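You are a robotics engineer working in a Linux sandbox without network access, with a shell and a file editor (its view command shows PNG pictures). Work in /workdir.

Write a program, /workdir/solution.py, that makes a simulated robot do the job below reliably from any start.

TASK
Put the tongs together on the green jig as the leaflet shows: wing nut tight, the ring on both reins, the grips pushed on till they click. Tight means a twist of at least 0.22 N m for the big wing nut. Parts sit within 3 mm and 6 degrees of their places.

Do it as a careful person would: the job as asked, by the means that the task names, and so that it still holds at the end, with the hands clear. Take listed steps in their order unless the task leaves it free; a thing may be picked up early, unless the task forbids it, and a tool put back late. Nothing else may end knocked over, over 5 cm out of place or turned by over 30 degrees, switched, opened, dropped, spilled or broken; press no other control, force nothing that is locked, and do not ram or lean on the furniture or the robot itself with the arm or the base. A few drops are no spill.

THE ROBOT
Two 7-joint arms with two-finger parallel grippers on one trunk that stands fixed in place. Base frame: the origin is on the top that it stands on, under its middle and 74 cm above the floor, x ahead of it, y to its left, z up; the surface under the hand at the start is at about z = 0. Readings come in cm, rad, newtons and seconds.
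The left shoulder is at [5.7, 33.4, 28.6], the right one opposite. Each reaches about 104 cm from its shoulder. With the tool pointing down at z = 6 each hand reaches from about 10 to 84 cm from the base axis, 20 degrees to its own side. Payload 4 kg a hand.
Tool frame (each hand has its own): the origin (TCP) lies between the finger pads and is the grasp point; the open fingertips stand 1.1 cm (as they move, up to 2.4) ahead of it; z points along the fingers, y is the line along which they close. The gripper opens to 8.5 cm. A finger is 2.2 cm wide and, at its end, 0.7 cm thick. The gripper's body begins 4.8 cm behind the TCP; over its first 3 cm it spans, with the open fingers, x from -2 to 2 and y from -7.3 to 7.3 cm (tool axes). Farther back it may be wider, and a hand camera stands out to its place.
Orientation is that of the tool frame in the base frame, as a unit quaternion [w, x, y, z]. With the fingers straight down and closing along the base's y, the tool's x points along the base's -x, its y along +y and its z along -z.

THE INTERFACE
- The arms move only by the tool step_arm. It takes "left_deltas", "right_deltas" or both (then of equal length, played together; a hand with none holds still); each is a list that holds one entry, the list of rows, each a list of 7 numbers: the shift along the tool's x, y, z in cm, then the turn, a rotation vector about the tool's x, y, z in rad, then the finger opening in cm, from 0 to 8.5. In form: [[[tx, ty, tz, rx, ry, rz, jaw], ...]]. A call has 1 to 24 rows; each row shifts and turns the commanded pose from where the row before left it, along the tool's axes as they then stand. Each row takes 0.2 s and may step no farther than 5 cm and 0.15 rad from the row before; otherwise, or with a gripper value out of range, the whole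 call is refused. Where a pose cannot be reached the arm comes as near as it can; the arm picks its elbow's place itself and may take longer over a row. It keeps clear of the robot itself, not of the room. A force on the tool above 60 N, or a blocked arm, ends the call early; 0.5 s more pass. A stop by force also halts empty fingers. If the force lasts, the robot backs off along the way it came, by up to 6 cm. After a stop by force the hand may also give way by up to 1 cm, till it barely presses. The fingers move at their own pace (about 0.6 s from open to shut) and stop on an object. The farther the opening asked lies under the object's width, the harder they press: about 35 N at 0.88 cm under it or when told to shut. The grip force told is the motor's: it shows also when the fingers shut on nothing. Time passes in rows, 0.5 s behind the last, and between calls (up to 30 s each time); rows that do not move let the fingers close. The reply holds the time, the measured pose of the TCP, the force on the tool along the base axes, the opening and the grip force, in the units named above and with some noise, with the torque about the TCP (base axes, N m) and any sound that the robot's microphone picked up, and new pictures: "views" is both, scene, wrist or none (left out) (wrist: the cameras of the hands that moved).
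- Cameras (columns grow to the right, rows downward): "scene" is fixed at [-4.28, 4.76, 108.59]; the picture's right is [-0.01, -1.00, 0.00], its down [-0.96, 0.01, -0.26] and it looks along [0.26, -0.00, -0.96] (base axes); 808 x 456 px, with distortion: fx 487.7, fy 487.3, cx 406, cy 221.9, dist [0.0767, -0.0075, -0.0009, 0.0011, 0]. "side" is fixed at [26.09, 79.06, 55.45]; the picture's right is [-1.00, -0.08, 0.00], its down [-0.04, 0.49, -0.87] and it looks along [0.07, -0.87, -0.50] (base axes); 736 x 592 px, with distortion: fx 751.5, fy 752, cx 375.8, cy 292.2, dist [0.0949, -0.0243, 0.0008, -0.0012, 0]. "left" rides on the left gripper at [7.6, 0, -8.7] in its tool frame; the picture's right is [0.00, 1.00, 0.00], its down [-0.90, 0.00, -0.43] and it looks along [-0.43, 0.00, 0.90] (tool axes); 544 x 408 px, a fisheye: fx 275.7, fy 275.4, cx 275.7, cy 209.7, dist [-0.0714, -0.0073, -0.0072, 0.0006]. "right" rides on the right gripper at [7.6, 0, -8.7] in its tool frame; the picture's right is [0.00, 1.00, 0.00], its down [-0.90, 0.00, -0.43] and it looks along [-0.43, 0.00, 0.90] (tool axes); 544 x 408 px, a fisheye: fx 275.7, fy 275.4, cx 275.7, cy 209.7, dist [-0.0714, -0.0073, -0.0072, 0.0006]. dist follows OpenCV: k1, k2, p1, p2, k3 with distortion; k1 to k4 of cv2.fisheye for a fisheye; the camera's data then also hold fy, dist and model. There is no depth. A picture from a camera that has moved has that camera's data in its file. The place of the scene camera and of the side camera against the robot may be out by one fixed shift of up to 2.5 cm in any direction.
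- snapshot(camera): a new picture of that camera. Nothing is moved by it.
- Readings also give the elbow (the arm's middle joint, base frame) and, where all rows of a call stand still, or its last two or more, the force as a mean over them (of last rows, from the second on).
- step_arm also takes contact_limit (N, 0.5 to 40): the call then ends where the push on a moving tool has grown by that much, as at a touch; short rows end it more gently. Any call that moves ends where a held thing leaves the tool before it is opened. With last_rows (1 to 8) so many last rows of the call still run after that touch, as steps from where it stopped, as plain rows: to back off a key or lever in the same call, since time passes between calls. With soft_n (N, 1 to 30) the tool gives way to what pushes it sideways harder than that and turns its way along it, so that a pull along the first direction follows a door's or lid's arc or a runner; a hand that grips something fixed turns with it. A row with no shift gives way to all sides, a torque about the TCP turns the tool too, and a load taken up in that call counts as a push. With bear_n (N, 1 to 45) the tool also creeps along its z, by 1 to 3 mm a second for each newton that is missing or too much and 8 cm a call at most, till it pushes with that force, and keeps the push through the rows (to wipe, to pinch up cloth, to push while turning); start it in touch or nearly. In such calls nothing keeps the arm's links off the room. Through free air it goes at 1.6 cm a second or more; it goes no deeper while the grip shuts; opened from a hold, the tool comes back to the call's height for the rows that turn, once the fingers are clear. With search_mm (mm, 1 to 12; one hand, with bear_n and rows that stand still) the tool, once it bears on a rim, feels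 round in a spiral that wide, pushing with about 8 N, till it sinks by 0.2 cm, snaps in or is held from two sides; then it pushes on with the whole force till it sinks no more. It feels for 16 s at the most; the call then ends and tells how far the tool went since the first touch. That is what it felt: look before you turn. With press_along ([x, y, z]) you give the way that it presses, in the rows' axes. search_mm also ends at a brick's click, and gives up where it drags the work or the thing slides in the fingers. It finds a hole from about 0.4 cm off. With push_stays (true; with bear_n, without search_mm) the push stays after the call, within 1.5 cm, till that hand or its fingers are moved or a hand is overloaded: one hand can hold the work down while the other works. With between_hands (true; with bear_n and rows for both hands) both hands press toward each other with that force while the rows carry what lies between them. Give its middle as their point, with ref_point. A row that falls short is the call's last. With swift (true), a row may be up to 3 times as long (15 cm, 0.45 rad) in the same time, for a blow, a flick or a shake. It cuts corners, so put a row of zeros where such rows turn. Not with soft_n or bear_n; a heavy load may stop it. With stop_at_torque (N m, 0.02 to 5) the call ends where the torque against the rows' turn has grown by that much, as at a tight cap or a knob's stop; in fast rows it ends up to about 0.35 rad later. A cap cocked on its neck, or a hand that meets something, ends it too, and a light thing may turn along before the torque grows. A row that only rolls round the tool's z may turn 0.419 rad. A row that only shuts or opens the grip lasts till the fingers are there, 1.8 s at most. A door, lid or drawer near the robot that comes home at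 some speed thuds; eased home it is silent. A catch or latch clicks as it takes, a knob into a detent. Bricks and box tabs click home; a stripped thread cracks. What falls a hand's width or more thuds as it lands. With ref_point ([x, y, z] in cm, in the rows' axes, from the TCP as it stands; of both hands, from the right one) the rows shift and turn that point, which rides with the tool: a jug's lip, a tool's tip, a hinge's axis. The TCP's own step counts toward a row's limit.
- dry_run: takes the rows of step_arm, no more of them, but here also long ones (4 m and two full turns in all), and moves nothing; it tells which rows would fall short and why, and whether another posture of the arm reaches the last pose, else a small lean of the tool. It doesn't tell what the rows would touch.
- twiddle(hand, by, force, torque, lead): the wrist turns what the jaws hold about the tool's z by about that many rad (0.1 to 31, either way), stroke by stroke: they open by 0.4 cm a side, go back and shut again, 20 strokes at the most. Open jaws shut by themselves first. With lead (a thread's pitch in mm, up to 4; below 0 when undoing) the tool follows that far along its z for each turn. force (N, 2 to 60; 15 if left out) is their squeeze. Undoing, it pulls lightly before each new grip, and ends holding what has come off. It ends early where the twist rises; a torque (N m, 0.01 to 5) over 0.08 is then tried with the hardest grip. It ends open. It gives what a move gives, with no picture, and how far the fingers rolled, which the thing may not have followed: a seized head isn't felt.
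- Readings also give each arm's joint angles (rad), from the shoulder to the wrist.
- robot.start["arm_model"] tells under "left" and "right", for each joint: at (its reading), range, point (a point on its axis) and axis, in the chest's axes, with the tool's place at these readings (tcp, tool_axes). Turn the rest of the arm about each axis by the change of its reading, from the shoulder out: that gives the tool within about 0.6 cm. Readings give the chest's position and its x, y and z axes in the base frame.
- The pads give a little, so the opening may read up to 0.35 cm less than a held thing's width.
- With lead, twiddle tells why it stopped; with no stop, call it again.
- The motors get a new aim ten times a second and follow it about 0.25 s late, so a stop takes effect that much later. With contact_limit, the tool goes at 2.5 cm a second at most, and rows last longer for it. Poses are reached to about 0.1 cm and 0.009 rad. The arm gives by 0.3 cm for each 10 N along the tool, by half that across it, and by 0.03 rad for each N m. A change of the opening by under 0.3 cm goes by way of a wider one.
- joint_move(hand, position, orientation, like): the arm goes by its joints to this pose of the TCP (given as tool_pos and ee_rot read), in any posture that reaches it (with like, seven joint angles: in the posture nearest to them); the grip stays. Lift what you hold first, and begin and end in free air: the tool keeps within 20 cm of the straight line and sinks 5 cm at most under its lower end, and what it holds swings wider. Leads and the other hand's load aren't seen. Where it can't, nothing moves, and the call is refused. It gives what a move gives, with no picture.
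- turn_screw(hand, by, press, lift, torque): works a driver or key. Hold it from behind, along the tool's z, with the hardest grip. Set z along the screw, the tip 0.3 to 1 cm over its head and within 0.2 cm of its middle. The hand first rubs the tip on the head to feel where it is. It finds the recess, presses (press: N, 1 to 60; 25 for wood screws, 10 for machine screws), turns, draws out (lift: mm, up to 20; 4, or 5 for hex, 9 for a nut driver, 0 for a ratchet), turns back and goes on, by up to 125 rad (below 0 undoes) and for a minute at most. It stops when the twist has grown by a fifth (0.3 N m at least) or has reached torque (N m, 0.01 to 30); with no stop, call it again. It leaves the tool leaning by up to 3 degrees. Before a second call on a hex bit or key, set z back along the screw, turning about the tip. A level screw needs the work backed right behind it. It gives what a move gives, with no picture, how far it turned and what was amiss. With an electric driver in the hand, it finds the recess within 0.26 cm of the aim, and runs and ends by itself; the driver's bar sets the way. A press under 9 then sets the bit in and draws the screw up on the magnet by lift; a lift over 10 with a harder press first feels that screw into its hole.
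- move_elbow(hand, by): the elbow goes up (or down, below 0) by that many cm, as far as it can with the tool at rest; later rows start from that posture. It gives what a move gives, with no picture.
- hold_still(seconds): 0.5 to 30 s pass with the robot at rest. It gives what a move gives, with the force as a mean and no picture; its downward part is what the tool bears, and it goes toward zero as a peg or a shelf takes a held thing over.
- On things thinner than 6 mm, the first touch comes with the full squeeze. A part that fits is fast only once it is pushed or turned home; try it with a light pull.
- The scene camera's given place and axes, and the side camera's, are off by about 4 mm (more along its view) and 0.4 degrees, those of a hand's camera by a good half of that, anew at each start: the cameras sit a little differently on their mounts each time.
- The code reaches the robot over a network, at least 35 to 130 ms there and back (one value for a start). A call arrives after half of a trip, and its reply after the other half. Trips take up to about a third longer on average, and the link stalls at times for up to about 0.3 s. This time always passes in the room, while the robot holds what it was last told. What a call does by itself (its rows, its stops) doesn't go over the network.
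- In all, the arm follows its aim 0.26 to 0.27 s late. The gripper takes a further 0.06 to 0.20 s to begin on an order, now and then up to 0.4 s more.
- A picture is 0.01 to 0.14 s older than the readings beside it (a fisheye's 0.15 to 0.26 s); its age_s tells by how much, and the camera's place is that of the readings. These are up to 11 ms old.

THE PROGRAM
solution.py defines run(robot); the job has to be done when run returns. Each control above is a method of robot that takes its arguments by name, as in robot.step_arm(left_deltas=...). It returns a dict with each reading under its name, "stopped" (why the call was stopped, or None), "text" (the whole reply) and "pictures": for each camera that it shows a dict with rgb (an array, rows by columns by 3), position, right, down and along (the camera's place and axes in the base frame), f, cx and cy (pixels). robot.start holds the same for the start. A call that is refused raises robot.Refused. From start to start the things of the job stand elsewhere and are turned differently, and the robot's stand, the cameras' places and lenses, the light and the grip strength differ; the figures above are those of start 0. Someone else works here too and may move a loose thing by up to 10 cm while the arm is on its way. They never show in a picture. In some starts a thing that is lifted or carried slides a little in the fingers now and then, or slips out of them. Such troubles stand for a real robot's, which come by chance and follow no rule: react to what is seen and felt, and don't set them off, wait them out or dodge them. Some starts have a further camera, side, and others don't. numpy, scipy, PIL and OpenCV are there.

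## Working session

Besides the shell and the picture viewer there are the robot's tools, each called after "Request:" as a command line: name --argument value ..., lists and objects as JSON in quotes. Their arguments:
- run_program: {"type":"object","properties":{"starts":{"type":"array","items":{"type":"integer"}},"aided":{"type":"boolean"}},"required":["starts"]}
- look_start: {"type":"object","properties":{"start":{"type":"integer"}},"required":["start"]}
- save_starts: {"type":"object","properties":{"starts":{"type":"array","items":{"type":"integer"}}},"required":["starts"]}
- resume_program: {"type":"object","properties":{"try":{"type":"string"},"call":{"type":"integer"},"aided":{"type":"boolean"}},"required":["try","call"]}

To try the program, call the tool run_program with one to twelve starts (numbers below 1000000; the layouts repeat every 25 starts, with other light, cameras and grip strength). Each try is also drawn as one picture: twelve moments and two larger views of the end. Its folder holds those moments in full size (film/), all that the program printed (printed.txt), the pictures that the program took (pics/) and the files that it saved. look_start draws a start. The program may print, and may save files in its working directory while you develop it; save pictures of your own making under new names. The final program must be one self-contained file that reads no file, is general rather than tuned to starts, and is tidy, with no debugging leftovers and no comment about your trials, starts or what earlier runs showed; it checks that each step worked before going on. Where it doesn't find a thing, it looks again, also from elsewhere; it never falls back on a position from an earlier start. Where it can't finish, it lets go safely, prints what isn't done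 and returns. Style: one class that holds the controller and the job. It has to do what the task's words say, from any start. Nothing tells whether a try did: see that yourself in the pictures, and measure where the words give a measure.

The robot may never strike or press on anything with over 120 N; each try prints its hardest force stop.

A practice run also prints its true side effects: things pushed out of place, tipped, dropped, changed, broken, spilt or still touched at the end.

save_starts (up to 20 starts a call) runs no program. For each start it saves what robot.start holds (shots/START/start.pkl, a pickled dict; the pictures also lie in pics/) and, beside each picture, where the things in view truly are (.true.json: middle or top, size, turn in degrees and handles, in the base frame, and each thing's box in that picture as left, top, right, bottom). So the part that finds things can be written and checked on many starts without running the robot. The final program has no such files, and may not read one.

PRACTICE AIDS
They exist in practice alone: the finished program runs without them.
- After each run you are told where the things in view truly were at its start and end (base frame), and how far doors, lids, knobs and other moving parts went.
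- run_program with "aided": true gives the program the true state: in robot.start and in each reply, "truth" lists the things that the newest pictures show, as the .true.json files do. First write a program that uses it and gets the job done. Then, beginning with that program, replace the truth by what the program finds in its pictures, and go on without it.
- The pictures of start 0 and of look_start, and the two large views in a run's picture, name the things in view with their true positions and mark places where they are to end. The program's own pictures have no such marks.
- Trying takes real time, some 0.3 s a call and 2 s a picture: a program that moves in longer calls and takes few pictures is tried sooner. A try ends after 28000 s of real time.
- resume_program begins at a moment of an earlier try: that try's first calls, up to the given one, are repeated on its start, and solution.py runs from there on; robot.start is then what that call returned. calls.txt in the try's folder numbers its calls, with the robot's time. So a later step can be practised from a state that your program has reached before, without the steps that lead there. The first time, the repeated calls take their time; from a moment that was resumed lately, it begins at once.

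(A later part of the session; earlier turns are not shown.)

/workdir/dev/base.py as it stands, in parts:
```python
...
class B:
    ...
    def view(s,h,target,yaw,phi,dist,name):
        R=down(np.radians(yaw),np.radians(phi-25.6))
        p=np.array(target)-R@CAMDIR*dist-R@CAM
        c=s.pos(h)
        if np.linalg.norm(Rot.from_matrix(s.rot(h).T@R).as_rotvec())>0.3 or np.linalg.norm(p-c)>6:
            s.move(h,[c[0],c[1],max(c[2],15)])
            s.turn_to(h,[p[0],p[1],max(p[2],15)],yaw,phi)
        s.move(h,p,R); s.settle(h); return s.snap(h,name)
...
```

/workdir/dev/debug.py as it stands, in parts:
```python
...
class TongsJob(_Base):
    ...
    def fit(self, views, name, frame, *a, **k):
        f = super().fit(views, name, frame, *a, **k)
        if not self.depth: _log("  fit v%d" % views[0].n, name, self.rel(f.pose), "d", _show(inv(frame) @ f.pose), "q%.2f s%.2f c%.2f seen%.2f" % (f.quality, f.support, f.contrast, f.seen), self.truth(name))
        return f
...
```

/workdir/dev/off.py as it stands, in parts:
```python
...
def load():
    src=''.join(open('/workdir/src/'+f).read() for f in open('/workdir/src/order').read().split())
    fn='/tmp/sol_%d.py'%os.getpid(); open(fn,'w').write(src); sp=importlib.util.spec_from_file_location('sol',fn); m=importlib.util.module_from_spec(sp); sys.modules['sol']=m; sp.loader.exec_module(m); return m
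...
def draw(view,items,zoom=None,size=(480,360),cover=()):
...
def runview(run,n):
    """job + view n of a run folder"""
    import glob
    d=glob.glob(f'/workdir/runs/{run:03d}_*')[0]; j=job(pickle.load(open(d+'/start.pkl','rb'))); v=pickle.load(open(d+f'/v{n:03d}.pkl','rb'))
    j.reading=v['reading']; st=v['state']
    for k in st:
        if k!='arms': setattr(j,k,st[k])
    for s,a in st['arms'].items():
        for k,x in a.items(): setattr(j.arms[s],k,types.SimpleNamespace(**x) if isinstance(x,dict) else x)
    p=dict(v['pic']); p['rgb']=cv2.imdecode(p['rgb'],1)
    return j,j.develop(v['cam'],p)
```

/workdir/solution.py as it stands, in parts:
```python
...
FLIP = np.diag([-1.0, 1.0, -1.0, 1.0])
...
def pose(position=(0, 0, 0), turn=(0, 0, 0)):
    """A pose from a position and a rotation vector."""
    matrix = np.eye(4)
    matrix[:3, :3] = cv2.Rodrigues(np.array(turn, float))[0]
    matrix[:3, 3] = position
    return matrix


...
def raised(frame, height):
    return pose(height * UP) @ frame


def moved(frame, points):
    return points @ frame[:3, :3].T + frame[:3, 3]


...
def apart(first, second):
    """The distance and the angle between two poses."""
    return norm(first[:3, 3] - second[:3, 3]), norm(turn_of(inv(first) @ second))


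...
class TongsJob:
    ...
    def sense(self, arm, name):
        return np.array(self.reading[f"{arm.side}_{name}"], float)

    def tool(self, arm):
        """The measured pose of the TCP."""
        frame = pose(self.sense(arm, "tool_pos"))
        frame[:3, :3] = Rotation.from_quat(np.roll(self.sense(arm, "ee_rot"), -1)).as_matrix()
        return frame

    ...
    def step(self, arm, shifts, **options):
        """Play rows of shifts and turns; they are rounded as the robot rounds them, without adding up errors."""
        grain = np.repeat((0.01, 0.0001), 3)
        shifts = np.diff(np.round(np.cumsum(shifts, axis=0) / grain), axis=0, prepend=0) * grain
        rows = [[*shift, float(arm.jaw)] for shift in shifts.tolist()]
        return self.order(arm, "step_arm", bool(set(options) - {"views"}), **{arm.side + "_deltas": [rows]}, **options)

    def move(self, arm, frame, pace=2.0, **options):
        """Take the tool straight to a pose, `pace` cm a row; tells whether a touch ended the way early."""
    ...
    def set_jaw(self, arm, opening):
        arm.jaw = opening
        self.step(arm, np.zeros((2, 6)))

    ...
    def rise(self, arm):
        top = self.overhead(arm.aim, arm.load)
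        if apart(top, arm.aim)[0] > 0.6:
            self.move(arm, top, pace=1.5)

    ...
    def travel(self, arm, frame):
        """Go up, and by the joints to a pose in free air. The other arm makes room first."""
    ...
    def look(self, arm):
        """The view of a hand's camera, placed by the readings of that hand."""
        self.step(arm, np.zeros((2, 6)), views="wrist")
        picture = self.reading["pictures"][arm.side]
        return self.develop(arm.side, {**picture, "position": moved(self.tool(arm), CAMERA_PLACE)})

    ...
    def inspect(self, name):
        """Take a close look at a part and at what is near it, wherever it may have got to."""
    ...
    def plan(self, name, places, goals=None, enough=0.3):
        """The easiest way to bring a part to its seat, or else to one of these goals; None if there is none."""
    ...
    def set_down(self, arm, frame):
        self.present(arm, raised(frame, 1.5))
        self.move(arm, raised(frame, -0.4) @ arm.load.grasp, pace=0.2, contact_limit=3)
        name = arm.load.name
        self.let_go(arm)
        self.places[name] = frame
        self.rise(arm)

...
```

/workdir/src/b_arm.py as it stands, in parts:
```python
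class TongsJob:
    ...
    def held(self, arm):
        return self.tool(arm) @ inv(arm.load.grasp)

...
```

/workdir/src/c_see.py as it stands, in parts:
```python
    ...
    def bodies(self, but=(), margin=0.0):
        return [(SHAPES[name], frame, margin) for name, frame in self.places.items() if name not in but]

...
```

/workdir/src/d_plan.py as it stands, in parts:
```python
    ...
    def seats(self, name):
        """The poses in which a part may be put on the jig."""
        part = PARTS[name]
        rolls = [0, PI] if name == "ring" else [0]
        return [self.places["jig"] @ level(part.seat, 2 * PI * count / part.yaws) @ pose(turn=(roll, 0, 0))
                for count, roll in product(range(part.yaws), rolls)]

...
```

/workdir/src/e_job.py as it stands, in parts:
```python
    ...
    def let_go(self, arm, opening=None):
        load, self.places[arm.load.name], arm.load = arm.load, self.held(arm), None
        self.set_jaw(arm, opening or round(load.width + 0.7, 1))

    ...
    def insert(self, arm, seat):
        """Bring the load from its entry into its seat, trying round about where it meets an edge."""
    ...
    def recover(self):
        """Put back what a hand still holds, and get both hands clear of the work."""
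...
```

```bash
cd /workdir; sed -n '/#62 /,$p' runs/026_start1/log.txt | grep -v "fit v22" | cut -c1-250 | head -60; echo; sed -n '/STEP keep/,$p' runs/026_start2/log.txt | awk '/fit v/{k=$2; c[k]++; if(c[k]>2) next} {print}' | cut -c1-250 | head -70
```

```text
   #62 l step2  [0.05 0.06 9.94|-0.3 0.6 91.8] e [ 0.04 -0.03  0.04] F [-0.2, -0.2, 0.2] Tz 0.0 w 0.99 g 43.8 held [0.04 0.04 5.22|-0.1 -0.0 89.8] 
   #63 l step1  [0.10 -0.78 10.71|-0.1 -4.5 94.6] e [ 0.03 -0.01  0.05] F [-0.4, 0.1, -1.2] Tz 0.02 w 0.99 g 44.4 held [0.00 0.03 5.23|0.1 0.0 89.8] 
   #64 l step11 {'contact_limit': 4.0} [0.09 -0.80 8.58|-0.1 -4.4 94.6] e [ 0.01 -0.    0.02] F [0.1, 0.3, 1.9] Tz -0.01 w 0.99 g 43.5 held [-0.01 -0.00 3.09|0.1 0.1 89.8] 
   #65 l step2  [0.11 -0.82 8.49|-0.1 -4.4 94.6] e [-0.01 -0.02 -0.07] F [0.4, 0.5, -0.9] Tz 0.0 w 1.67 g 0.0  
   #66 l step3  [0.17 -0.79 12.43|-0.2 -4.4 94.6] e [ 0.02 -0.08 -0.03] F [-0.7, 0.1, 0.6] Tz -0.01 w 1.67 g 0.0  
   #67 l step2  [0.18 -0.79 12.40|-0.1 -4.4 94.6] e [ 0.02 -0.09 -0.06] F [0.4, -1.0, 0.5] Tz 0.0 w 8.51 g 0.0  
   #68 l step2  [0.18 -0.79 12.40|-0.1 -4.4 94.6] e [ 0.02 -0.09 -0.06] F [-0.2, 0.1, -0.1] Tz 0.02 w 8.51 g 0.1  
  fit v23 bolt [0.02 -0.25 3.41|0.4 -1.1 90.6] d [-0.25 -0.02 0.03|0.4 -1.1 0.6] q0.21 s0.39 c-0.23 seen0.83 T[-2.28  7.28  0.7 ] y18 t96
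   #69 l join  [-43.97 -4.60 29.98|0.2 0.1 -89.9] e [-0.02  0.01 -0.02] F [0.9, 0.3, 0.1] Tz -0.02 w 8.51 g 0.0  
   #70 r join  [-0.05 0.01 16.38|0.1 -0.2 90.1] e [0.01 0.05 0.  ] F [0.0, 0.6, -0.9] Tz 0.01 w 2.48 g 0.1  
   #71 r step2  [-0.02 -0.01 16.37|0.2 0.2 90.1] e [-0.01  0.02 -0.01] F [0.7, 0.2, 0.2] Tz 0.01 w 8.52 g 0.0  
   #72 r step2  [-0.02 -0.01 16.38|0.2 0.2 90.1] e [-0.01  0.02  0.  ] F [0.4, -0.3, -0.2] Tz -0.02 w 8.52 g 0.0  
  fit v24 bolt [0.02 -0.16 3.42|-0.1 0.0 90.5] d [-0.16 -0.02 0.04|-0.1 0.0 0.5] q0.24 s0.40 c-0.13 seen0.83 T[-2.28  7.28  0.7 ] y18 t96
   #73 r join  [-0.03 -0.02 16.35|-0.1 -0.0 -134.9] e [-0.02  0.03 -0.03] F [0.0, -0.2, -0.9] Tz 0.0 w 8.52 g 0.1  
   #74 r step2  [-0.03 -0.01 16.36|-0.1 -0.0 -134.9] e [-0.01  0.03 -0.02] F [0.0, -0.2, 0.0] Tz -0.03 w 8.52 g 0.1  
   #75 r step2  [-0.03 -0.01 16.36|-0.1 -0.0 -134.9] e [-0.01  0.03 -0.02] F [0.1, 0.2, 0.0] Tz 0.0 w 8.52 g 0.1  
  fit v25 bolt [0.24 0.16 3.39|0.9 -0.2 90.0] d [0.16 -0.24 0.01|0.9 -0.2 0.0] q0.21 s0.38 c-0.17 seen0.73 T[-2.28  7.28  0.7 ] y18 t96
   #76 r join  [-0.02 0.01 16.36|0.3 0.0 -45.0] e [ 0.01  0.02 -0.02] F [0.2, 0.1, 0.2] Tz -0.02 w 8.52 g 0.0  
   #77 r step2  [-0.02 0.01 16.37|0.3 0.0 -45.0] e [ 0.01  0.02 -0.01] F [0.4, -0.4, 0.0] Tz -0.01 w 8.52 g 0.1  
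   #78 r step2  [-0.02 0.01 16.37|0.3 0.0 -45.0] e [ 0.01  0.02 -0.01] F [-1.1, 0.2, 0.1] Tz -0.05 w 8.52 g 0.0  
  fit v26 bolt [-0.23 -0.15 3.40|0.1 -1.0 90.3] d [-0.15 0.23 0.02|0.1 -1.0 0.3] q0.22 s0.32 c0.00 seen0.73 T[-2.28  7.28  0.7 ] y18 t96
SETBACK RuntimeError('the bolt does not sit in its place')
   #79 r join  [-0.01 0.01 16.34|0.1 0.1 90.1] e [ 0.01  0.01 -0.04] F [0.2, 0.4, 0.3] Tz 0.0 w 8.52 g 0.1  
   #80 r step2  [-0.02 0.01 16.34|0.1 0.1 90.1] e [ 0.01  0.02 -0.04] F [0.3, 0.0, -0.2] Tz 0.02 w 8.52 g 0.2  
   #81 r step2  [-0.02 0.01 16.34|0.1 0.1 90.1] e [ 0.01  0.02 -0.04] F [0.1, -1.0, -1.1] Tz 0.02 w 8.52 g 0.1  
  fit v27 bolt [0.02 -0.27 3.72|0.9 -1.0 93.8] d [-0.27 -0.02 0.34|0.9 -1.0 3.8] q0.22 s0.36 c-0.12 seen0.85 T[-2.28  7.28  0.7 ] y18 t96
  spot v27 bolt (2,) [-1.25 2.03 0.93|174.6 87.0 -41.5] q0.37 seen0.36 T[-2.28  7.28  0.7 ] y18 t96
  spot v27 bolt (13,) [-3.04 9.50 0.48|169.8 82.8 98.2] q0.67 seen0.96 T[-2.28  7.28  0.7 ] y18 t96
  fit v27 leaflet [11.83 28.03 0.00|0.0 0.0 -2.7] d [-0.11 0.00 0.00|0.0 0.0 -0.2] q0.73 s0.66 c0.88 seen0.20 T[12.09 27.71 13.3 ] y-3 t0
  fit v27 ring [-10.37 9.66 1.00|0.0 0.0 87.1] d [0.20 0.11 0.00|0.0 0.0 -2.5] q0.59 s0.61 c0.53 seen0.54 T[-10.29   9.67   1.  ] y-89 t0
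  spot v27 ring (2,) [-10.38 9.66 1.00|0.0 0.0 87.1] q0.59 seen0.54 T[-10.29   9.67   1.  ] y-89 t0
  spot v27 ring (13,) [-10.37 9.47 1.00|0.0 0.0 91.9] q0.53 seen0.58 T[-10.29   9.67   1.  ] y-89 t0
   #82 r join  [41.99 -4.45 30.04|0.0 0.1 -89.8] e [0.   0.05 0.04] F [-0.8, 0.2, -0.5] Tz -0.01 w 8.52 g 0.0  
   #83 l join  [-2.09 6.66 12.37|-0.1 0.1 90.3] e [-0.01 -0.01 -0.01] F [0.0, 0.4, -0.2] Tz 0.01 w 8.51 g 0.0  
   #84 l step2  [-2.11 6.67 12.37|-0.1 0.1 90.3] e [-0.    0.01 -0.01] F [0.0, -0.3, -0.5] Tz 0.02 w 8.51 g 0.1  
   #85 l step2  [-2.11 6.67 12.37|-0.1 0.1 90.3] e [-0.    0.01 -0.01] F [0.8, -0.1, -0.8] Tz 0.02 w 8.51 g 0.0  
  fit v28 bolt [-3.01 9.48 0.38|166.3 80.8 94.7] d [0.10 0.02 0.04|-0.1 1.8 0.9] q0.77 s0.79 c0.72 seen0.96 T[-2.28  7.28  0.7 ] y18 t96
  spot v28 bolt (2,) [-3.00 9.41 0.55|165.6 80.2 94.0] q0.76 seen0.96 T[-2.28  7.28  0.7 ] y18 t96
  fit v28 leaflet [11.91 28.01 0.00|0.0 0.0 -2.4] d [-0.02 -0.02 0.00|0.0 0.0 -0.0] q0.74 s0.75 c0.71 seen0.29 T[12.09 27.71 13.3 ] y-3 t0
  fit v28 ring [-10.26 9.57 1.00|0.0 0.0 88.9] d [-0.09 -0.12 0.00|0.0 0.0 1.8] q0.64 s0.64 c0.63 seen1.00 T[-10.29   9.67   1.  ] y-89 t0
  spot v28 ring (2,) [-10.25 9.56 1.00|0.0 0.0 88.9] q0.64 seen1.00 T[-10.29   9.67   1.  ] y-89 t0
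  spot v28 ring (13,) [-10.25 9.56 1.00|0.0 0.0 88.9] q0.64 seen1.00 T[-10.29   9.67   1.  ] y-89 t0
STEP mount bolt call 85 t 322 real 341 cpu 63
   #86 l join  [-2.11 6.66 12.37|-0.1 0.1 90.3] e [-0.01  0.05 -0.01] F [-0.1, -0.3, -0.1] Tz -0.02 w 8.51 g 0.0  
   #87 l step2  [-2.11 6.66 12.37|-0.1 0.1 90.3] e [-0.01  0.05 -0.01] F [-0.4, -0.3, -0.3] Tz -0.01 w 8.51 g 0.0  
   #88 l step2  [-2.11 6.67 12.37|-0.1 0.1 90.3] e [ 0.    0.05 -0.01] F [0.2, 0.1, -0.3] Tz 0.02 w 8.51 g 0.0  
  fit v29 bolt [-3.01 9.51 0.32|166.1 80.5 94.5] d [0.06 0.01 -0.02|0.0 0.2 0.1] q0.76 s0.78 c0.72 seen0.96 T[-2.28  7.28  0.7 ] y18 t96
  spot v29 bolt (2,) [-2.99 9.43 0.52|165.1 80.1 93.4] q0.76 seen0.96 T[-2.28  7.28  0.7 ] y18 t96
  fit v29 leaflet [11.91 28.01 0.00|0.0 0.0 -2.4] d [-0.00 -0.00 0.00|0.0 0.0 0.0] q0.74 s0.76 c0.71 seen0.29 T[12.09 27.71 13.3 ] y-3 t0
  fit v29 ring [-10.25 9.57 1.00|0.0 0.0 88.9] d [-0.00 -0.01 0.00|0.0 0.0 -0.0] q0.63 s0.63 c0.61 seen1.00 T[-10.29   9.67   1.  ] y-89 t0
  spot v29 ring (2,) [-10.25 9.57 1.00|0.0 0.0 88.9] q0.63 seen1.00 T[-10.29   9.67   1.  ] y-89 t0
  spot v29 ring (13,) [-10.25 9.57 1.00|0.0 0.0 88.9] q0.63 seen1.00 T[-10.29   9.67   1.  ] y-89 t0
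SETBACK RuntimeError('there is no way to take the bolt')
STEP mount bolt call 88 t 327 real 462 cpu 169
   #89 l join  [-2.11 6.67 12.37|-0.1 0.1 90.3] e [-0.03  0.05 -0.01] F [0.7, 0.0, -0.4] Tz 0.03 w 8.51 g 0.0  
   #90 l step2  [-2.11 6.67 12.37|-0.1 0.1 90.3] e [-0.03  0.05 -0.01] F [-1.0, 0.0, -0.5] Tz 0.04 w 8.51 g 0.1  
   #91 l step2  [-2.11 6.66 12.37|-0.1 0.1 90.3] e [-0.04  0.05 -0.01] F [-0.3, 0.2, -0.6] Tz 0.02 w 8.51 g 0.0  
  fit v30 bolt [-3.00 9.51 0.28|165.9 81.3 94.1] d [0.04 -0.00 0.01|0.2 -0.8 -0.1] q0.76 s0.78 c0.73 seen0.96 T[-2.28  7.28  0.7 ] y18 t96
  spot v30 bolt (2,) [-2.99 9.40 0.54|165.5 80.7 93.7] q0.76 seen0.96 T[-2.28  7.28  0.7 ] y18 t96
  fit v30 leaflet [11.91 28.00 0.00|0.0 0.0 -2.4] d [-0.00 -0.01 0.00|0.0 0.0 -0.0] q0.75 s0.76 c0.71 seen0.29 T[12.09 27.71 13.3 ] y-3 t0

STEP keep_at_hand wing nut call 28 t 113 real 146 cpu 29
STEP keep_at_hand ring call 28 t 113 real 147 cpu 29
STEP keep_at_hand first grip call 28 t 113 real 147 cpu 30
STEP keep_at_hand second grip call 28 t 113 real 147 cpu 30
STEP mount bolt call 28 t 113 real 148 cpu 30
   #29 l join  [-16.49 2.59 13.00|0.2 -0.0 90.1] e [-0.05 -0.01  0.  ] F [-0.8, 0.1, 0.3] Tz 0.02 w 8.5 g 0.1  
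   #30 l step2  [-16.51 2.60 13.02|0.2 -0.0 90.2] e [-0.04  0.01  0.02] F [-0.2, -0.2, 0.5] Tz -0.01 w 8.5 g 0.1  
   #31 l step2  [-16.51 2.60 13.01|0.2 -0.0 90.2] e [-0.04  0.01  0.01] F [0.0, 0.2, -0.1] Tz -0.01 w 8.5 g 0.0  
  fit v15 bolt [-16.51 2.65 0.00|0.0 0.0 104.5] d [0.01 0.01 0.00|0.0 0.0 -4.6] q0.70 s0.76 c0.57 seen0.96 T[-16.58   2.67   2.2 ] y105 t0
  spot v15 bolt (2,) [-16.52 2.65 0.00|0.0 0.0 104.6] q0.70 seen0.96 T[-16.58   2.67   2.2 ] y105 t0
  fit v15 upper half [-8.66 -10.36 2.58|0.0 0.0 -18.9] d [-0.04 -0.02 0.00|0.0 0.0 -0.5] q0.65 s0.67 c0.62 seen0.61 T[ -2.48 -17.73   2.6 ] y-65 t90 T[ -0.68 -12.44   2.6 ] y177 t90
  spot v15 ring (2,) [-9.58 3.24 1.00|0.0 0.0 100.8] q0.62 seen1.00 T[-9.58  3.17  1.  ] y-80 t0
  spot v15 ring (13,) [-9.58 3.24 1.00|0.0 0.0 100.8] q0.62 seen1.00 T[-9.58  3.17  1.  ] y-80 t0
 PICK bolt left cost 0.1 open 2.5 grasp [0.00 0.00 4.60|0.0 0.0 -0.0] goal [0.00 -0.00 3.38|0.0 0.0 90.0]
   #32 l join  [-16.50 2.63 12.37|0.2 0.1 104.5] e [-0.02 -0.02 -0.01] F [0.7, 0.3, 0.6] Tz 0.01 w 8.5 g 0.1  
   #33 l step10 {'contact_limit': 6} [-16.55 2.63 7.81|0.2 -0.0 104.4] e [-0.02  0.03 -0.05] F [-0.2, 0.0, 0.5] Tz 0.02 w 2.46 g 0.1  
   #34 l step2  [-16.56 2.64 7.84|0.2 -0.0 104.4] e [-0.01  0.04 -0.02] F [-0.7, -0.1, 0.1] Tz -0.02 w 2.46 g 0.0  
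  fit v16 bolt [-16.54 2.67 0.00|0.0 0.0 104.4] d [0.03 0.02 0.00|0.0 0.0 -0.1] q0.73 s0.84 c0.48 seen0.95 T[-16.58   2.67   2.2 ] y105 t0
   #35 l step1  [-16.56 2.64 7.84|0.2 -0.0 104.4] e [-0.03  0.01 -0.02] F [-0.5, -0.4, 0.1] Tz 0.01 w 2.46 g 0.0  
   #36 l step10 {'contact_limit': 5} [-16.56 2.68 4.65|0.2 -0.0 104.5] e [0.01 0.01 0.05] F [-0.8, -0.2, -0.6] Tz 0.01 w 2.46 g 0.0  
   #37 l step2  [-16.56 2.69 4.65|0.2 -0.0 104.5] e [0.02 0.01 0.05] F [-0.7, -0.5, -0.3] Tz 0.02 w 0.96 g 32.8  
   #38 l step4  [-16.54 2.71 6.11|0.2 -0.0 104.5] e [ 0.04 -0.01  0.01] F [-0.9, 1.2, -0.7] Tz -0.01 w 0.96 g 33.0 held [-16.52 2.69 1.46|0.0 0.0 104.4] 
   #39 l step6  [-16.50 2.73 14.58|0.2 -0.0 104.5] e [ 0.06 -0.05 -0.07] F [-0.3, 0.3, -0.4] Tz -0.04 w 0.96 g 33.4 held [-16.48 2.71 9.93|0.0 0.0 104.4] 
   #40 l step2  [-16.51 2.72 14.59|0.2 -0.0 104.5] e [ 0.05 -0.04 -0.06] F [0.2, 0.0, -0.9] Tz 0.02 w 0.96 g 33.0 held [-16.49 2.70 9.94|0.0 0.0 104.4] 
  fit v17 bolt [-16.54 2.81 9.76|-0.0 -0.7 104.5] d [0.12 0.02 -0.18|-0.0 -0.7 0.1] q0.66 s0.81 c0.33 seen0.43 T[-16.48   2.67  12.1 ] y105 t0
   #41 l join  [0.00 -0.08 14.79|-0.1 0.6 89.9] e [-0.03  0.   -0.04] F [0.5, 0.0, -0.4] Tz -0.03 w 0.96 g 32.9 held [0.03 -0.03 9.96|-0.4 -0.1 89.9] 
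   #42 l step10 {'contact_limit': 6} [0.03 -0.10 10.00|-0.1 0.7 90.0] e [-0.05 -0.03 -0.01] F [0.3, 0.4, -0.2] Tz 0.02 w 0.96 g 33.2 held [0.06 -0.06 5.17|-0.4 0.0 90.1] 
   #43 l step2  [0.03 -0.07 10.04|-0.1 0.6 90.0] e [-0.02 -0.03  0.03] F [-0.5, -1.2, -1.5] Tz 0.01 w 0.96 g 32.7 held [0.06 -0.02 5.21|-0.4 -0.1 90.1] 
  fit v18 bolt [0.04 -0.02 5.13|-0.3 0.9 90.5] d [-0.00 0.01 -0.08|0.0 1.0 0.5] q0.60 s0.69 c0.40 seen0.43 T[ 0.02 -0.14  7.5 ] y91 t1
  fit v18 bolt [0.04 -0.02 5.13|-0.3 0.9 90.6] d [-0.00 0.01 -0.08|0.0 1.0 0.5] q0.60 s0.69 c0.40 seen0.43 T[ 0.02 -0.14  7.5 ] y91 t1
   #44 l step1  [0.01 -0.10 10.16|0.2 -0.5 89.4] e [0.03 0.   0.07] F [-0.2, -0.6, -0.4] Tz 0.0 w 0.96 g 32.5 held [-0.01 0.04 5.25|0.0 -0.1 90.0] 
   #45 l step11 {'contact_limit': 4.0} [0.00 -0.10 8.00|0.2 -0.5 89.4] e [0.03 0.01 0.01] F [0.2, 0.7, -0.1] Tz -0.01 w 0.96 g 32.6 held [-0.02 0.04 3.09|0.0 -0.1 90.0] 
   #46 l step2  [0.00 -0.12 7.89|0.2 -0.3 89.4] e [ 0.01  0.01 -0.1 ] F [-0.5, 0.3, 0.6] Tz 0.01 w 1.73 g 0.0  
   #47 l step3  [-0.06 -0.23 12.40|0.2 -0.5 89.4] e [-0.1   0.07  0.01] F [0.5, 1.3, 0.0] Tz -0.03 w 1.73 g 0.1  
   #48 l step2  [-0.07 -0.24 12.42|0.2 -0.5 89.4] e [-0.11  0.08  0.03] F [0.9, 0.3, 0.0] Tz -0.02 w 8.51 g 0.1  
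   #49 l step2  [-0.07 -0.24 12.42|0.2 -0.5 89.4] e [-0.11  0.08  0.03] F [0.2, -1.0, 0.6] Tz 0.0 w 8.51 g 0.1  
  fit v19 bolt [-0.08 -0.31 3.38|0.8 1.9 90.6] d [-0.31 0.08 -0.00|0.8 1.9 0.6] q0.50 s0.60 c0.27 seen0.83 T[ 0.02 -0.04  5.5 ] y90 t0
   #50 l join  [0.01 0.02 16.34|0.2 -0.1 89.9] e [ 0.02 -0.01 -0.04] F [0.2, 0.2, -0.2] Tz -0.03 w 8.51 g 0.0  
   #51 l step2  [0.01 0.02 16.33|0.2 -0.1 89.9] e [ 0.02 -0.01 -0.05] F [1.4, 0.3, -0.6] Tz 0.01 w 8.51 g 0.0  
   #52 l step2  [0.01 0.02 16.34|0.2 -0.1 89.9] e [ 0.02 -0.01 -0.04] F [0.3, -0.3, -0.6] Tz 0.02 w 8.51 g 0.0  
  fit v20 bolt [0.24 -0.30 3.39|-4.1 2.0 89.0] d [-0.30 -0.24 0.01|-4.1 2.0 -1.0] q0.47 s0.59 c0.19 seen0.75 T[ 0.02 -0.04  5.5 ] y90 t0
   #53 l join  [0.00 -0.02 16.37|0.2 0.0 179.7] e [-0.02 -0.   -0.01] F [-0.3, 1.1, 0.0] Tz 0.01 w 8.51 g 0.1  
   #54 l step2  [-0.01 -0.02 16.37|0.2 0.0 179.7] e [-0.02  0.01 -0.01] F [0.8, 0.3, 0.1] Tz -0.02 w 8.51 g 0.1  
   #55 l step2  [-0.01 -0.02 16.37|0.2 0.0 179.7] e [-0.02  0.01 -0.01] F [-0.1, 0.3, -0.5] Tz 0.01 w 8.51 g 0.1  
  fit v21 bolt [0.32 -0.20 3.41|-2.4 2.1 90.4] d [-0.20 -0.32 0.03|-2.4 2.1 0.4] q0.52 s0.61 c0.32 seen0.82 T[ 0.02 -0.04  5.5 ] y90 t0
   #56 l join  [-0.03 -0.02 16.33|0.1 -0.1 -90.1] e [-0.02  0.03 -0.05] F [0.0, 0.5, 0.6] Tz 0.02 w 8.51 g 0.1  
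   #57 l step2  [-0.03 -0.02 16.33|0.1 -0.1 -90.1] e [-0.02  0.03 -0.05] F [-0.4, 0.0, -0.1] Tz 0.03 w 8.51 g 0.0  
   #58 l step2  [-0.04 -0.02 16.33|0.1 -0.1 -90.1] e [-0.02  0.04 -0.05] F [0.8, 0.4, -0.4] Tz -0.01 w 8.51 g 0.1  
  fit v22 bolt [0.23 0.27 3.39|-1.9 -1.7 89.9] d [0.27 -0.23 0.01|-1.9 -1.7 -0.1] q0.47 s0.57 c0.22 seen0.83 T[ 0.02 -0.04  5.5 ] y90 t0
SETBACK RuntimeError('the bolt does not sit in its place')
   #59 l join  [-0.02 0.01 16.36|-0.2 0.0 90.3] e [ 0.01  0.02 -0.02] F [0.3, -0.2, 0.9] Tz -0.01 w 8.51 g 0.0  
   #60 l step2  [-0.02 0.01 16.37|-0.2 0.0 90.3] e [ 0.01  0.02 -0.01] F [0.7, 0.7, 0.2] Tz 0.05 w 8.51 g 0.1  
   #61 l step2  [-0.02 0.01 16.37|-0.2 0.0 90.3] e [ 0.01  0.02 -0.01] F [-1.1, 0.2, 0.6] Tz 0.0 w 8.51 g 0.0  
  fit v23 bolt [-0.15 -0.04 3.51|1.9 -2.2 90.9] d [-0.04 0.15 0.13|1.9 -2.2 0.9] q0.57 s0.66 c0.35 seen0.82 T[ 0.02 -0.04  5.5 ] y90 t0
  spot v23 bolt (2,) [-1.20 2.03 0.98|-152.5 88.6 -9.5] q0.38 seen0.38 T[ 0.02 -0.04  5.5 ] y90 t0
  spot v23 bolt (13,) [8.67 -4.11 -0.05|-2.0 -0.5 179.6] q0.41 seen0.83 T[ 0.02 -0.04  5.5 ] y90 t0
  fit v23 upper half [-8.56 -10.33 2.58|0.0 0.0 -18.6] d [0.08 0.05 0.00|0.0 0.0 0.3] q0.63 s0.61 c0.69 seen0.87 T[ -2.48 -17.73   2.6 ] y-65 t90 T[ -0.68 -12.44   2.6 ] y177 t90
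  spot v23 upper half (2,) [-8.56 -10.33 2.58|0.0 0.0 -18.6] q0.64 seen0.87 T[ -2.48 -17.73   2.6 ] y-65 t90 T[ -0.68 -12.44   2.6 ] y177 t90
  spot v23 upper half (13,) [-8.56 -10.33 2.58|0.0 0.0 -18.6] q0.64 seen0.87 T[ -2.48 -17.73   2.6 ] y-65 t90 T[ -0.68 -12.44   2.6 ] y177 t90
STEP mount bolt call 61 t 215 real 240 cpu 48
   #62 l join  [-0.05 -0.14 16.50|-0.2 0.0 90.3] e [ 0.02  0.   -0.01] F [0.2, 0.6, 0.4] Tz 0.02 w 8.51 g 0.0  
   #63 l step2  [-0.05 -0.13 16.50|-0.2 0.0 90.3] e [ 0.03  0.   -0.01] F [0.2, -0.5, 1.3] Tz 0.01 w 8.51 g 0.0  
   #64 l step2  [-0.05 -0.13 16.50|-0.2 0.0 90.3] e [ 0.03  0.   -0.01] F [0.3, 0.4, 0.4] Tz 0.0 w 8.51 g 0.1  
  fit v24 bolt [0.05 -0.13 3.72|-1.3 -2.4 91.3] d [-0.09 -0.19 0.22|-3.1 -0.2 0.4] q0.48 s0.54 c0.33 seen0.85 T[ 0.02 -0.04  5.5 ] y90 t0
  spot v24 bolt (2,) [-1.40 -0.28 -0.01|-1.4 0.4 91.3] q0.55 seen0.19 T[ 0.02 -0.04  5.5 ] y90 t0
  spot v24 bolt (13,) [8.72 -4.10 -0.05|0.2 -2.3 89.6] q0.41 seen0.83 T[ 0.02 -0.04  5.5 ] y90 t0
   #65 l join  [-0.06 -0.16 16.49|0.2 0.0 179.8] e [-0.    0.01 -0.02] F [0.4, 0.0, 0.4] Tz 0.02 w 8.51 g 0.1  
   #66 l step2  [-0.07 -0.16 16.48|0.2 0.0 179.7] e [-0.    0.02 -0.03] F [0.5, -0.1, -0.4] Tz 0.05 w 8.51 g 0.0  
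   #67 l step2  [-0.07 -0.16 16.48|0.2 0.0 179.7] e [-0.    0.02 -0.03] F [-0.3, -0.1, 0.6] Tz 0.02 w 8.51 g 0.1  
  fit v25 bolt [0.19 -0.27 3.83|1.7 3.2 92.1] d [-0.23 -0.32 0.34|-0.1 5.5 1.0] q0.54 s0.60 c0.41 seen0.92 T[ 0.02 -0.04  5.5 ] y90 t0
```

```bash
cd /workdir; cat > /tmp/v.py <<'E'
import sys; sys.path.insert(0,'/workdir/dev')
from off import *
import glob
def rv(d,n):
    return runview(d,n)
ims=[]
for run,n,name,seat in (('026_start2',19,'bolt',1),('026_start2',21,'bolt',1),('026_start2',18,'bolt',0),('026_start1',15,'wing nut',2),('026_start1',16,'wing nut',2),('026_start1',17,'wing nut',0)):
    j,v=runview(run,n)
    if seat==1: T=j.seats(name)[0]
    elif seat==2: T=j.fit([v],name,j.places[name]).pose
    else: T=j.held([a for a in j.arms.values() if a.load][0])
    ims.append(draw(v,[(name,T)],zoom=20,size=(420,380),cover=v.robot+j.bodies((name,),-.05)))
cv2.imwrite('/tmp/o.png',np.vstack([np.hstack(ims[:3]),np.hstack(ims[3:])]))
E
sed -i "s|d=glob.glob(f'/workdir/runs/{run:03d}_\*')\[0\]|d=glob.glob(f'/workdir/runs/{run}*')[0]|" dev/off.py; python3 /tmp/v.py
```

```text
(no output)
```

View /tmp/o.png

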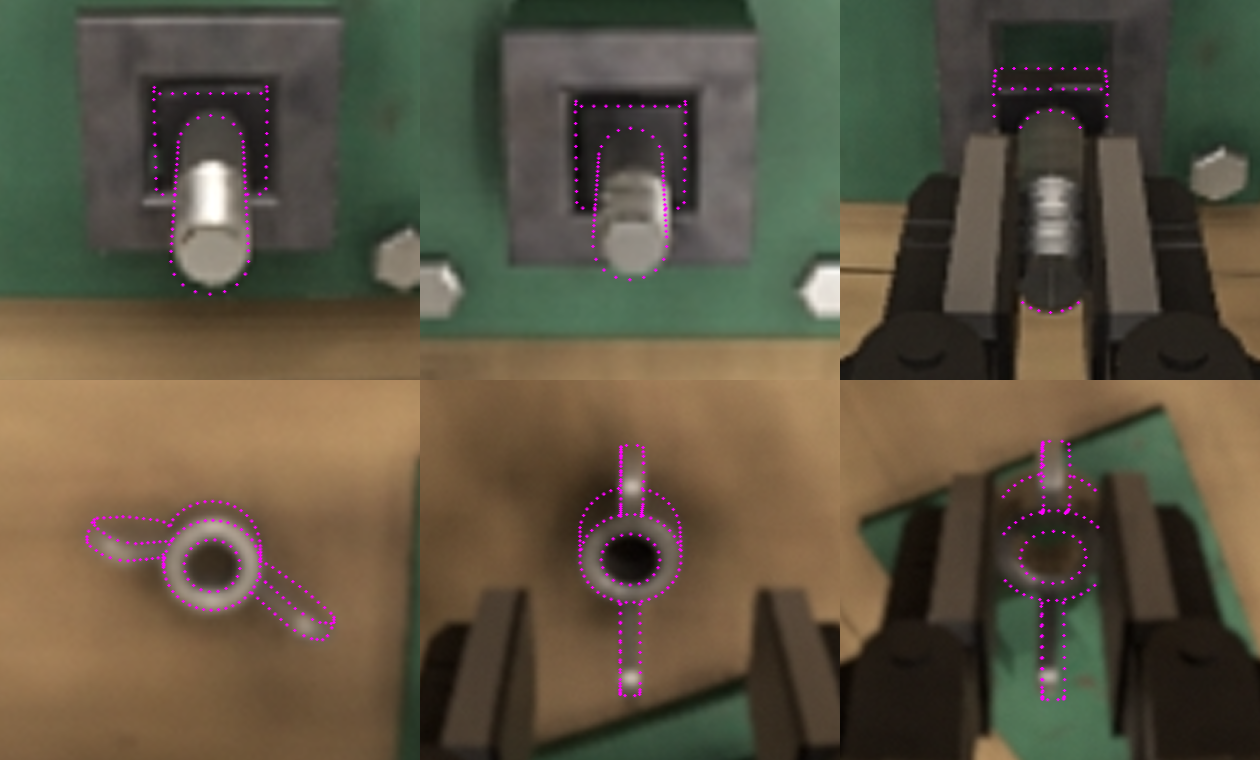

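```bash
cd /workdir; cat > dev/build.sh <<'E'
#!/bin/bash
# build.sh [final] | [RUN CALL [experiment.py]] | [- - experiment.py]
cd /workdir/src; cat $(cat order) > ../solution.py
if [ "$1" != final ]; then
  echo; echo "_RESUME = '$1', '$2'" >> ../solution.py; cat ../dev/debug.py >> ../solution.py; [ -n "$3" ] && cat "$3" >> ../solution.py
fi
python3 -m py_compile ../solution.py && wc -l ../solution.py
E
cat > dev/debug.py <<'E'
# ---- development add-on
import pickle as _pk, time as _tm, traceback as _tb, copy as _cp, shutil as _sh
np.set_printoptions(precision=2, suppress=True, linewidth=200)
_LOG = open("log.txt", "w", buffering=1); _T0 = _tm.time(); _C0 = _tm.process_time()
def _log(*a): print(*a, file=_LOG)
def _show(T): return "[%.2f %.2f %.2f|%.1f %.1f %.1f]" % (*T[:3, 3], *Rotation.from_matrix(T[:3, :3]).as_euler("xyz", degrees=True))
_Base = TongsJob
_SKIP = ("robot", "reading", "arms", "depth", "surveyed")
class TongsJob(_Base):
    n = 0; calls = 0; depth = 0; surveyed = False
    def rel(self, T): return _show(inv(self.places["jig"]) @ T) if "jig" in self.places else _show(T)
    def truths(self, name):
        key = name.split()[-1] if "washer" not in name else name
        return [t for t in self.reading.get("truth", []) if key in t["name"]]
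    def truth(self, name):
        J = self.places.get("jig", np.eye(4))
        return " ".join("T%s y%.0f t%.0f" % (moved(inv(J), np.array(t["centre"], float)), t["yaw"] - np.degrees(np.arctan2(J[1, 0], J[0, 0])), t["tilt"]) for t in self.truths(name))
    def state(self):
        state = {k: v for k, v in vars(self).items() if k not in _SKIP}
        state["arms"] = {s: {k: (vars(v) if k == "load" and v else v) for k, v in vars(a).items() if k in ("aim", "jaw", "load", "retreat")} for s, a in self.arms.items()}
        return state
    def order(self, arm, control, yielding=False, **a):
        want = arm.aim; self.calls += 1
        try: return super().order(arm, control, yielding, **a)
        finally:
            r = self.reading; t = self.tool(arm); rows = a.get(arm.side + "_deltas", [[]])[0]
            _log("   #%d %s %s%s" % (self.calls, arm.side[0], control[:4], len(rows) or ""), " ".join("%s=%.2g" % (k[:4], v) for k, v in a.items() if k in ("bear_n", "search_mm", "contact_limit", "stop_at_torque")),
                 self.rel(t @ FLIP), "e", (t - want)[:3, 3], "F", np.array(r[arm.side + "_force"]), "Tz", r[arm.side + "_ft_torque"][2], "w", r[arm.side + "_gripper_width"], "g%.0f" % r[arm.side + "_grip_force"],
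                 ("held " + self.rel(self.held(arm))) if arm.load else "", (r["stopped"] or "").split("hand): ")[-1][:70], *["%s=%s" % (k, v) for k, v in r.items() if not k.startswith(("left", "right", "chest", "stopped")) and k not in ("text", "time", "pictures", "truth", "arm_model")])
    def develop(self, camera, picture):
        self.n += 1; self.calls += camera == "scene"
        _pk.dump(dict(cam=camera, pic={**picture, "rgb": cv2.imencode(".png", picture["rgb"])[1]}, reading={k: v for k, v in self.reading.items() if k != "pictures"}, state=self.state()), open("v%03d.pkl" % self.n, "wb"))
        v = super().develop(camera, picture); v.n = self.n
        return v
    def fit(self, views, name, frame, *a, **k):
        f = super().fit(views, name, frame, *a, **k)
        if not self.depth: _log("  fit v%d" % views[0].n, name, self.rel(f.pose), "d", _show(inv(frame) @ f.pose), "q%.2f s%.2f c%.2f seen%.2f" % (f.quality, f.support, f.contrast, f.seen), self.truth(name))
        return f
    def spot(self, view, name, *a):
        self.depth += 1
        try: f = super().spot(view, name, *a)
        finally: self.depth -= 1
        _log("  spot v%d" % view.n, name, "r%.0f" % a[1] if a[1:] else "", self.rel(f.pose), "q%.2f seen%.2f" % (f.quality, f.seen), self.truth(name))
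        return f
    def calibrate(self, arm):
        super().calibrate(arm); _log(" CAL", arm.side, "jig", _show(self.places["jig"]), "mount", _show(self.mountings[arm.side]))
    def pick(self, plan):
        _log(" PICK", plan.load.name, plan.arm.side, "cost %.1f" % plan.cost, "open", plan.load.opening, "grasp", _show(plan.load.grasp @ FLIP), "goal", self.rel(plan.goal)); super().pick(plan)
    def survey(self):
        if not self.surveyed: super().survey()
    def mount(self, name):
        if name not in self.mounted: super().mount(name)
    def keep_at_hand(self, name):
        if not self.mounted: super().keep_at_hand(name)
    def attempt(self, step, *a, **k):
        def logged(*a):
            _log("STEP", step.__name__, *a, "call", self.calls, "t %.0f real %.0f cpu %.0f" % (self.reading["time"], _tm.time() - _T0, _tm.process_time() - _C0))
            _pk.dump(self.state(), open("s%d.pkl" % self.calls, "wb"))
            try: return step(*a)
            except Exception as e:
                _log("SETBACK", repr(e)[:300]); raise
        return super().attempt(logged, *a, **k)
def _job(robot):
    import glob, os
    if robot.start["time"] > 0.5:
        d = "/workdir/runs/" + _RESUME[0]; now = robot.start; _sh.copy(d + "/start.pkl", "start.pkl")
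        job = TongsJob(Record(start=_pk.load(open(d + "/start.pkl", "rb")))); job.robot, job.reading, job.surveyed = robot, now, True
        f = d + "/s%s.pkl" % _RESUME[1]
        state = _pk.load(open(f, "rb")) if os.path.exists(f) else _pk.load(open(d + "/v015.pkl", "rb"))["state"]
        for k, v in state.items():
            if k != "arms": setattr(job, k, v)
        for s, a in job.arms.items():
            for k, v in state["arms"][s].items(): setattr(a, k, Record(**v) if isinstance(v, dict) else v)
            if apart(a.aim, job.tool(a))[0] > 0.5: a.aim = job.tool(a)
        job.calls = int(_RESUME[1])
        return job
    _pk.dump({k: v for k, v in robot.start.items() if k != "pictures"}, open("start.pkl", "wb"))
    return TongsJob(robot)
def run(robot):
    job = _job(robot)
    try: job.run()
    except Exception: _log(_tb.format_exc()); raise
    finally:
        _log("END t %.0f real %.0f cpu %.0f" % (job.reading["time"], _tm.time() - _T0, _tm.process_time() - _C0))
        if "jig" in job.places: _log("JIG", _show(job.places["jig"]))
E
cat > /tmp/x1.py <<'E'
class TongsJob(TongsJob):
    def check_hold(self, arm):
        v = self.look(arm); t = self.tool(arm)
        for q in self.truths(arm.load.name):
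            c = moved(inv(t), np.array(q["centre"], float))
            if norm(c) < 10: _log("  HOLD v%d" % v.n, arm.load.name, "t%.0f" % self.reading["time"], c, "yaw %.0f" % (q["yaw"] - np.degrees(np.arctan2(t[1, 1], t[0, 1]))), "tilt", q["tilt"], "w", self.sense(arm, "gripper_width"))
    def run(self):
        for name in ("first grip", "lower half", "ring", "bolt", "brass washer", "wing nut", "second grip"):
            try:
                self.inspect(name); plan = self.plan(name, self.places); self.pick(plan); arm = plan.arm; top = arm.aim
                for k in range(3):
                    self.move(arm, raised(top, 4) @ pose((5, 0, 0)), pace=1); self.check_hold(arm)
                    self.travel(arm, top @ np.eye(4)); self.check_hold(arm)
                self.set_down(arm, arm.load.source)
            except RuntimeError as e:
                _log("SETBACK", e)
                for arm in self.arms.values():
                    arm.load = None; self.set_jaw(arm, 8.5); self.rise(arm)
E
dev/build.sh 026_start1 28 /tmp/x1.py
```

```text
1263 ../solution.py
```

Request:
resume_program --try "026_start1" --call 28 --aided true

```text
start 1: the program ran to its end; ended at 525 s after 196 calls; force stops 0; side effects: none; picture: runs/027_start1/film.png
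truly, at the start (base frame, cm): pivot bolt middle [40.5, 17.0, 2.2], turned 108.0 degrees; grooved tong half middle [18.6, -9.3, 2.6], turned -119.0 degrees; brass washer middle [36.8, 31.2, 2.3], turned -112.0 degrees; grooved tong half middle [23.9, -7.6, 2.6], turned 124.0 degrees; steel washer middle [34.5, 25.6, 2.3], turned -112.0 degrees; rein ring middle [49.2, 9.3, 1.0], turned -179.0 degrees; big wing nut middle [36.5, -20.7, 1.1], turned 66.0 degrees; wooden grip middle [27.4, -47.6, 1.1], turned -78.0 degrees; wooden grip middle [39.6, -38.2, 1.1], turned -103.0 degrees; leaflet middle [67.2, -13.1, 13.3], turned -93.0 degrees; peg board middle [35.6, 28.4, 1.4], turned -112.0 degrees; tong rest middle [20.8, -6.9, 1.1], turned -72.0 degrees
truly, at the end (base frame, cm): pivot bolt middle [40.3, 17.0, 2.2], turned 103.0 degrees; grooved tong half middle [18.6, -9.2, 2.6], turned -98.0 degrees; brass washer middle [36.7, 31.2, 2.3], turned -112.0 degrees; grooved tong half middle [23.9, -7.6, 2.6], turned 122.0 degrees; steel washer middle [34.5, 25.6, 2.3], turned -112.0 degrees; rein ring middle [49.2, 9.3, 1.0], turned -179.0 degrees; big wing nut middle [36.5, -20.7, 1.1], turned 67.0 degrees; wooden grip middle [27.5, -47.6, 1.1], turned -78.0 degrees; wooden grip middle [39.6, -38.3, 1.1], turned -103.0 degrees; peg board middle [35.7, 28.4, 1.4], turned -112.0 degrees; tong rest middle [20.8, -6.9, 1.1], turned -72.0 degrees
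```

```bash
cd /workdir; grep -E "HOLD|PICK|SETB" runs/027_start1/log.txt | cut -c1-200
```

```text
 PICK first grip right cost 0.1 open 3.7 grasp [-0.00 0.00 1.62|0.0 0.0 180.0] goal [24.08 2.32 5.08|0.0 0.0 0.0]
  HOLD v3 first grip t141 [-0.12 -0.03  1.52] yaw -86 tilt 93 w 2.23
  HOLD v4 first grip t144 [-0.05  0.    1.57] yaw -86 tilt 93 w 2.23
  HOLD v5 first grip t146 [-0.06  0.05  1.62] yaw -86 tilt 93 w 2.23
  HOLD v6 first grip t150 [-0.08 -0.04  1.56] yaw -86 tilt 93 w 2.23
  HOLD v7 first grip t152 [-0.13  0.04  1.56] yaw -86 tilt 93 w 2.23
  HOLD v8 first grip t155 [-0.14  0.02  1.6 ] yaw -86 tilt 93 w 2.23
  HOLD v9 first grip t158 [-0.07 -0.    1.54] yaw -86 tilt 93 w 2.23
  HOLD v10 first grip t164 [-0.08  0.04  1.56] yaw -86 tilt 93 w 2.23
 PICK lower half right cost 0.6 open 2.7 grasp [4.30 -1.56 1.50|0.0 0.0 -16.0] goal [-0.00 0.00 5.08|0.0 0.0 0.0]
  HOLD v14 lower half t224 [-3.49  1.98  1.42] yaw -80 tilt 90 w 1.15
  HOLD v15 lower half t228 [-3.43  1.97  1.39] yaw -80 tilt 90 w 1.15
  HOLD v16 lower half t230 [-3.51  1.94  1.46] yaw -80 tilt 90 w 1.15
  HOLD v17 lower half t234 [-3.43  1.95  1.49] yaw -75 tilt 90 w 1.15
  HOLD v18 lower half t236 [-3.5   1.97  1.51] yaw -78 tilt 90 w 1.15
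  HOLD v19 lower half t240 [-3.48  1.91  1.41] yaw -77 tilt 90 w 1.15
  HOLD v20 lower half t242 [-3.51  1.94  1.39] yaw -84 tilt 90 w 1.15
  HOLD v21 lower half t248 [-3.52  1.94  1.45] yaw -78 tilt 90 w 1.15
  HOLD v21 lower half t248 [-2.12  7.29  2.96] yaw 44 tilt 90 w 1.15
 PICK ring right cost 0.7 open 8.1 grasp [0.00 -0.00 1.07|0.0 0.0 180.0] goal [17.10 0.00 5.08|0.0 0.0 180.0]
SETBACK the ring is no longer where it was
 PICK bolt left cost 0.1 open 2.5 grasp [0.00 0.00 4.60|0.0 0.0 -0.0] goal [-0.00 0.00 3.38|0.0 0.0 90.0]
  HOLD v26 bolt t326 [-0.14 -0.04  2.47] yaw -1 tilt 0 w 0.93
  HOLD v27 bolt t329 [-0.09  0.02  2.56] yaw -1 tilt 0 w 0.93
  HOLD v28 bolt t331 [-0.1   0.04  2.46] yaw -1 tilt 0 w 0.93
  HOLD v29 bolt t334 [-0.2   0.02  2.5 ] yaw -6 tilt 0 w 0.93
  HOLD v30 bolt t337 [-0.11  0.04  2.46] yaw -6 tilt 0 w 0.93
  HOLD v31 bolt t340 [-0.14 -0.02  2.52] yaw -6 tilt 0 w 0.93
  HOLD v32 bolt t342 [-0.15  0.    2.47] yaw -6 tilt 0 w 0.93
  HOLD v33 bolt t348 [-0.12 -0.02  2.48] yaw -6 tilt 0 w 0.93
 PICK brass washer left cost 0.2 open 4.1 grasp [0.00 0.00 2.05|0.0 0.0 90.0] goal [-0.00 0.00 4.95|0.0 0.0 90.0]
  HOLD v36 brass washer t376 [-0.13 -0.02  1.9 ] yaw -291 tilt 3 w 2.78
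  HOLD v37 brass washer t379 [-0.09  0.05  1.86] yaw -291 tilt 3 w 2.78
  HOLD v38 brass washer t382 [-0.1   0.03  1.89] yaw -291 tilt 3 w 2.78
  HOLD v39 brass washer t385 [-0.09 -0.    1.91] yaw -291 tilt 3 w 2.78
  HOLD v40 brass washer t387 [-0.05  0.01  1.86] yaw -291 tilt 3 w 2.78
  HOLD v41 brass washer t390 [-0.06  0.03  1.82] yaw -291 tilt 3 w 2.78
  HOLD v42 brass washer t393 [-0.11  0.04  1.88] yaw -291 tilt 3 w 2.78
  HOLD v43 brass washer t398 [-0.08  0.05  1.83] yaw -291 tilt 3 w 2.78
 PICK wing nut right cost 0.4 open 3.2 grasp [-0.00 0.00 2.54|0.0 0.0 180.0] goal [-0.00 0.00 7.20|0.0 0.0 180.0]
  HOLD v46 wing nut t438 [-0.02  0.03  1.37] yaw 90 tilt 0 w 1.83
  HOLD v47 wing nut t442 [-0.06  0.02  1.37] yaw 90 tilt 0 w 1.83
  HOLD v48 wing nut t444 [-0.07 -0.03  1.35] yaw 90 tilt 1 w 1.83
  HOLD v49 wing nut t448 [-0.05  0.06  1.39] yaw 90 tilt 0 w 1.83
  HOLD v50 wing nut t450 [-0.03  0.03  1.46] yaw 90 tilt 0 w 1.78
  HOLD v51 wing nut t453 [-0.05 -0.04  1.44] yaw 90 tilt 0 w 1.78
  HOLD v52 wing nut t456 [-0.08  0.06  1.47] yaw 90 tilt 0 w 1.78
  HOLD v53 wing nut t462 [-0.03  0.01  1.49] yaw 90 tilt 0 w 1.78
 PICK second grip right cost 1.2 open 3.7 grasp [0.00 0.00 1.62|0.0 0.0 -0.0] goal [24.08 -2.32 5.08|0.0 0.0 0.0]
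  HOLD v56 second grip t494 [-0.08  0.01  1.67] yaw 59 tilt 90 w 2.18
  HOLD v57 second grip t498 [-0.07  0.03  1.67] yaw 60 tilt 90 w 2.18
  HOLD v58 second grip t500 [-0.12 -0.06  1.68] yaw 59 tilt 90 w 2.18
  HOLD v59 second grip t504 [-0.13  0.01  1.67] yaw 67 tilt 90 w 2.18
  HOLD v60 second grip t506 [-0.05 -0.    1.62] yaw 8 tilt 90 w 2.18
  HOLD v61 second grip t509 [-0.06  0.04  1.66] yaw 12 tilt 90 w 2.18
  HOLD v62 second grip t512 [-0.13  0.03  1.68] yaw -41 tilt 90 w 2.18
  HOLD v63 second grip t518 [-0.06  0.04  1.64] yaw -43 tilt 90 w 2.18
```

```bash
cd /workdir; cat > /tmp/x2.py <<'E'
class TongsJob(TongsJob):
    def check_hold(self, arm):
        self.move(arm, arm.aim @ pose((5, 0, 0)), pace=1); self.move(arm, arm.aim @ pose((-5, 0, 0)), pace=1)
        v = self.look(arm); t = self.tool(arm)
        for q in self.truths(arm.load.name):
            c = moved(inv(t), np.array(q["centre"], float))
            if norm(c) < 10: _log("  HOLD v%d" % v.n, arm.load.name, "t%.0f" % self.reading["time"], c, "yaw %.0f" % (q["yaw"] - np.degrees(np.arctan2(t[1, 1], t[0, 1]))), "tilt", q["tilt"], "w", self.sense(arm, "gripper_width"))
    def run(self):
        name = "wing nut"; self.inspect(name); plan = self.plan(name, self.places); arm = plan.arm; g = plan.load.grasp
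        for k in range(9):
            try:
                plan.load.grasp = g; self.pick(plan)
                self.move(arm, raised(arm.load.source, 1.5) @ arm.load.grasp); self.move(arm, raised(arm.aim, -2), pace=0.2, contact_limit=3)
                s = arm.load.source; self.let_go(arm); self.places[name] = s; self.rise(arm)
            except RuntimeError as e:
                _log("SETBACK", e); self.recover()
E
dev/build.sh 026_start1 28 /tmp/x2.py
```

```text
1261 ../solution.py
```

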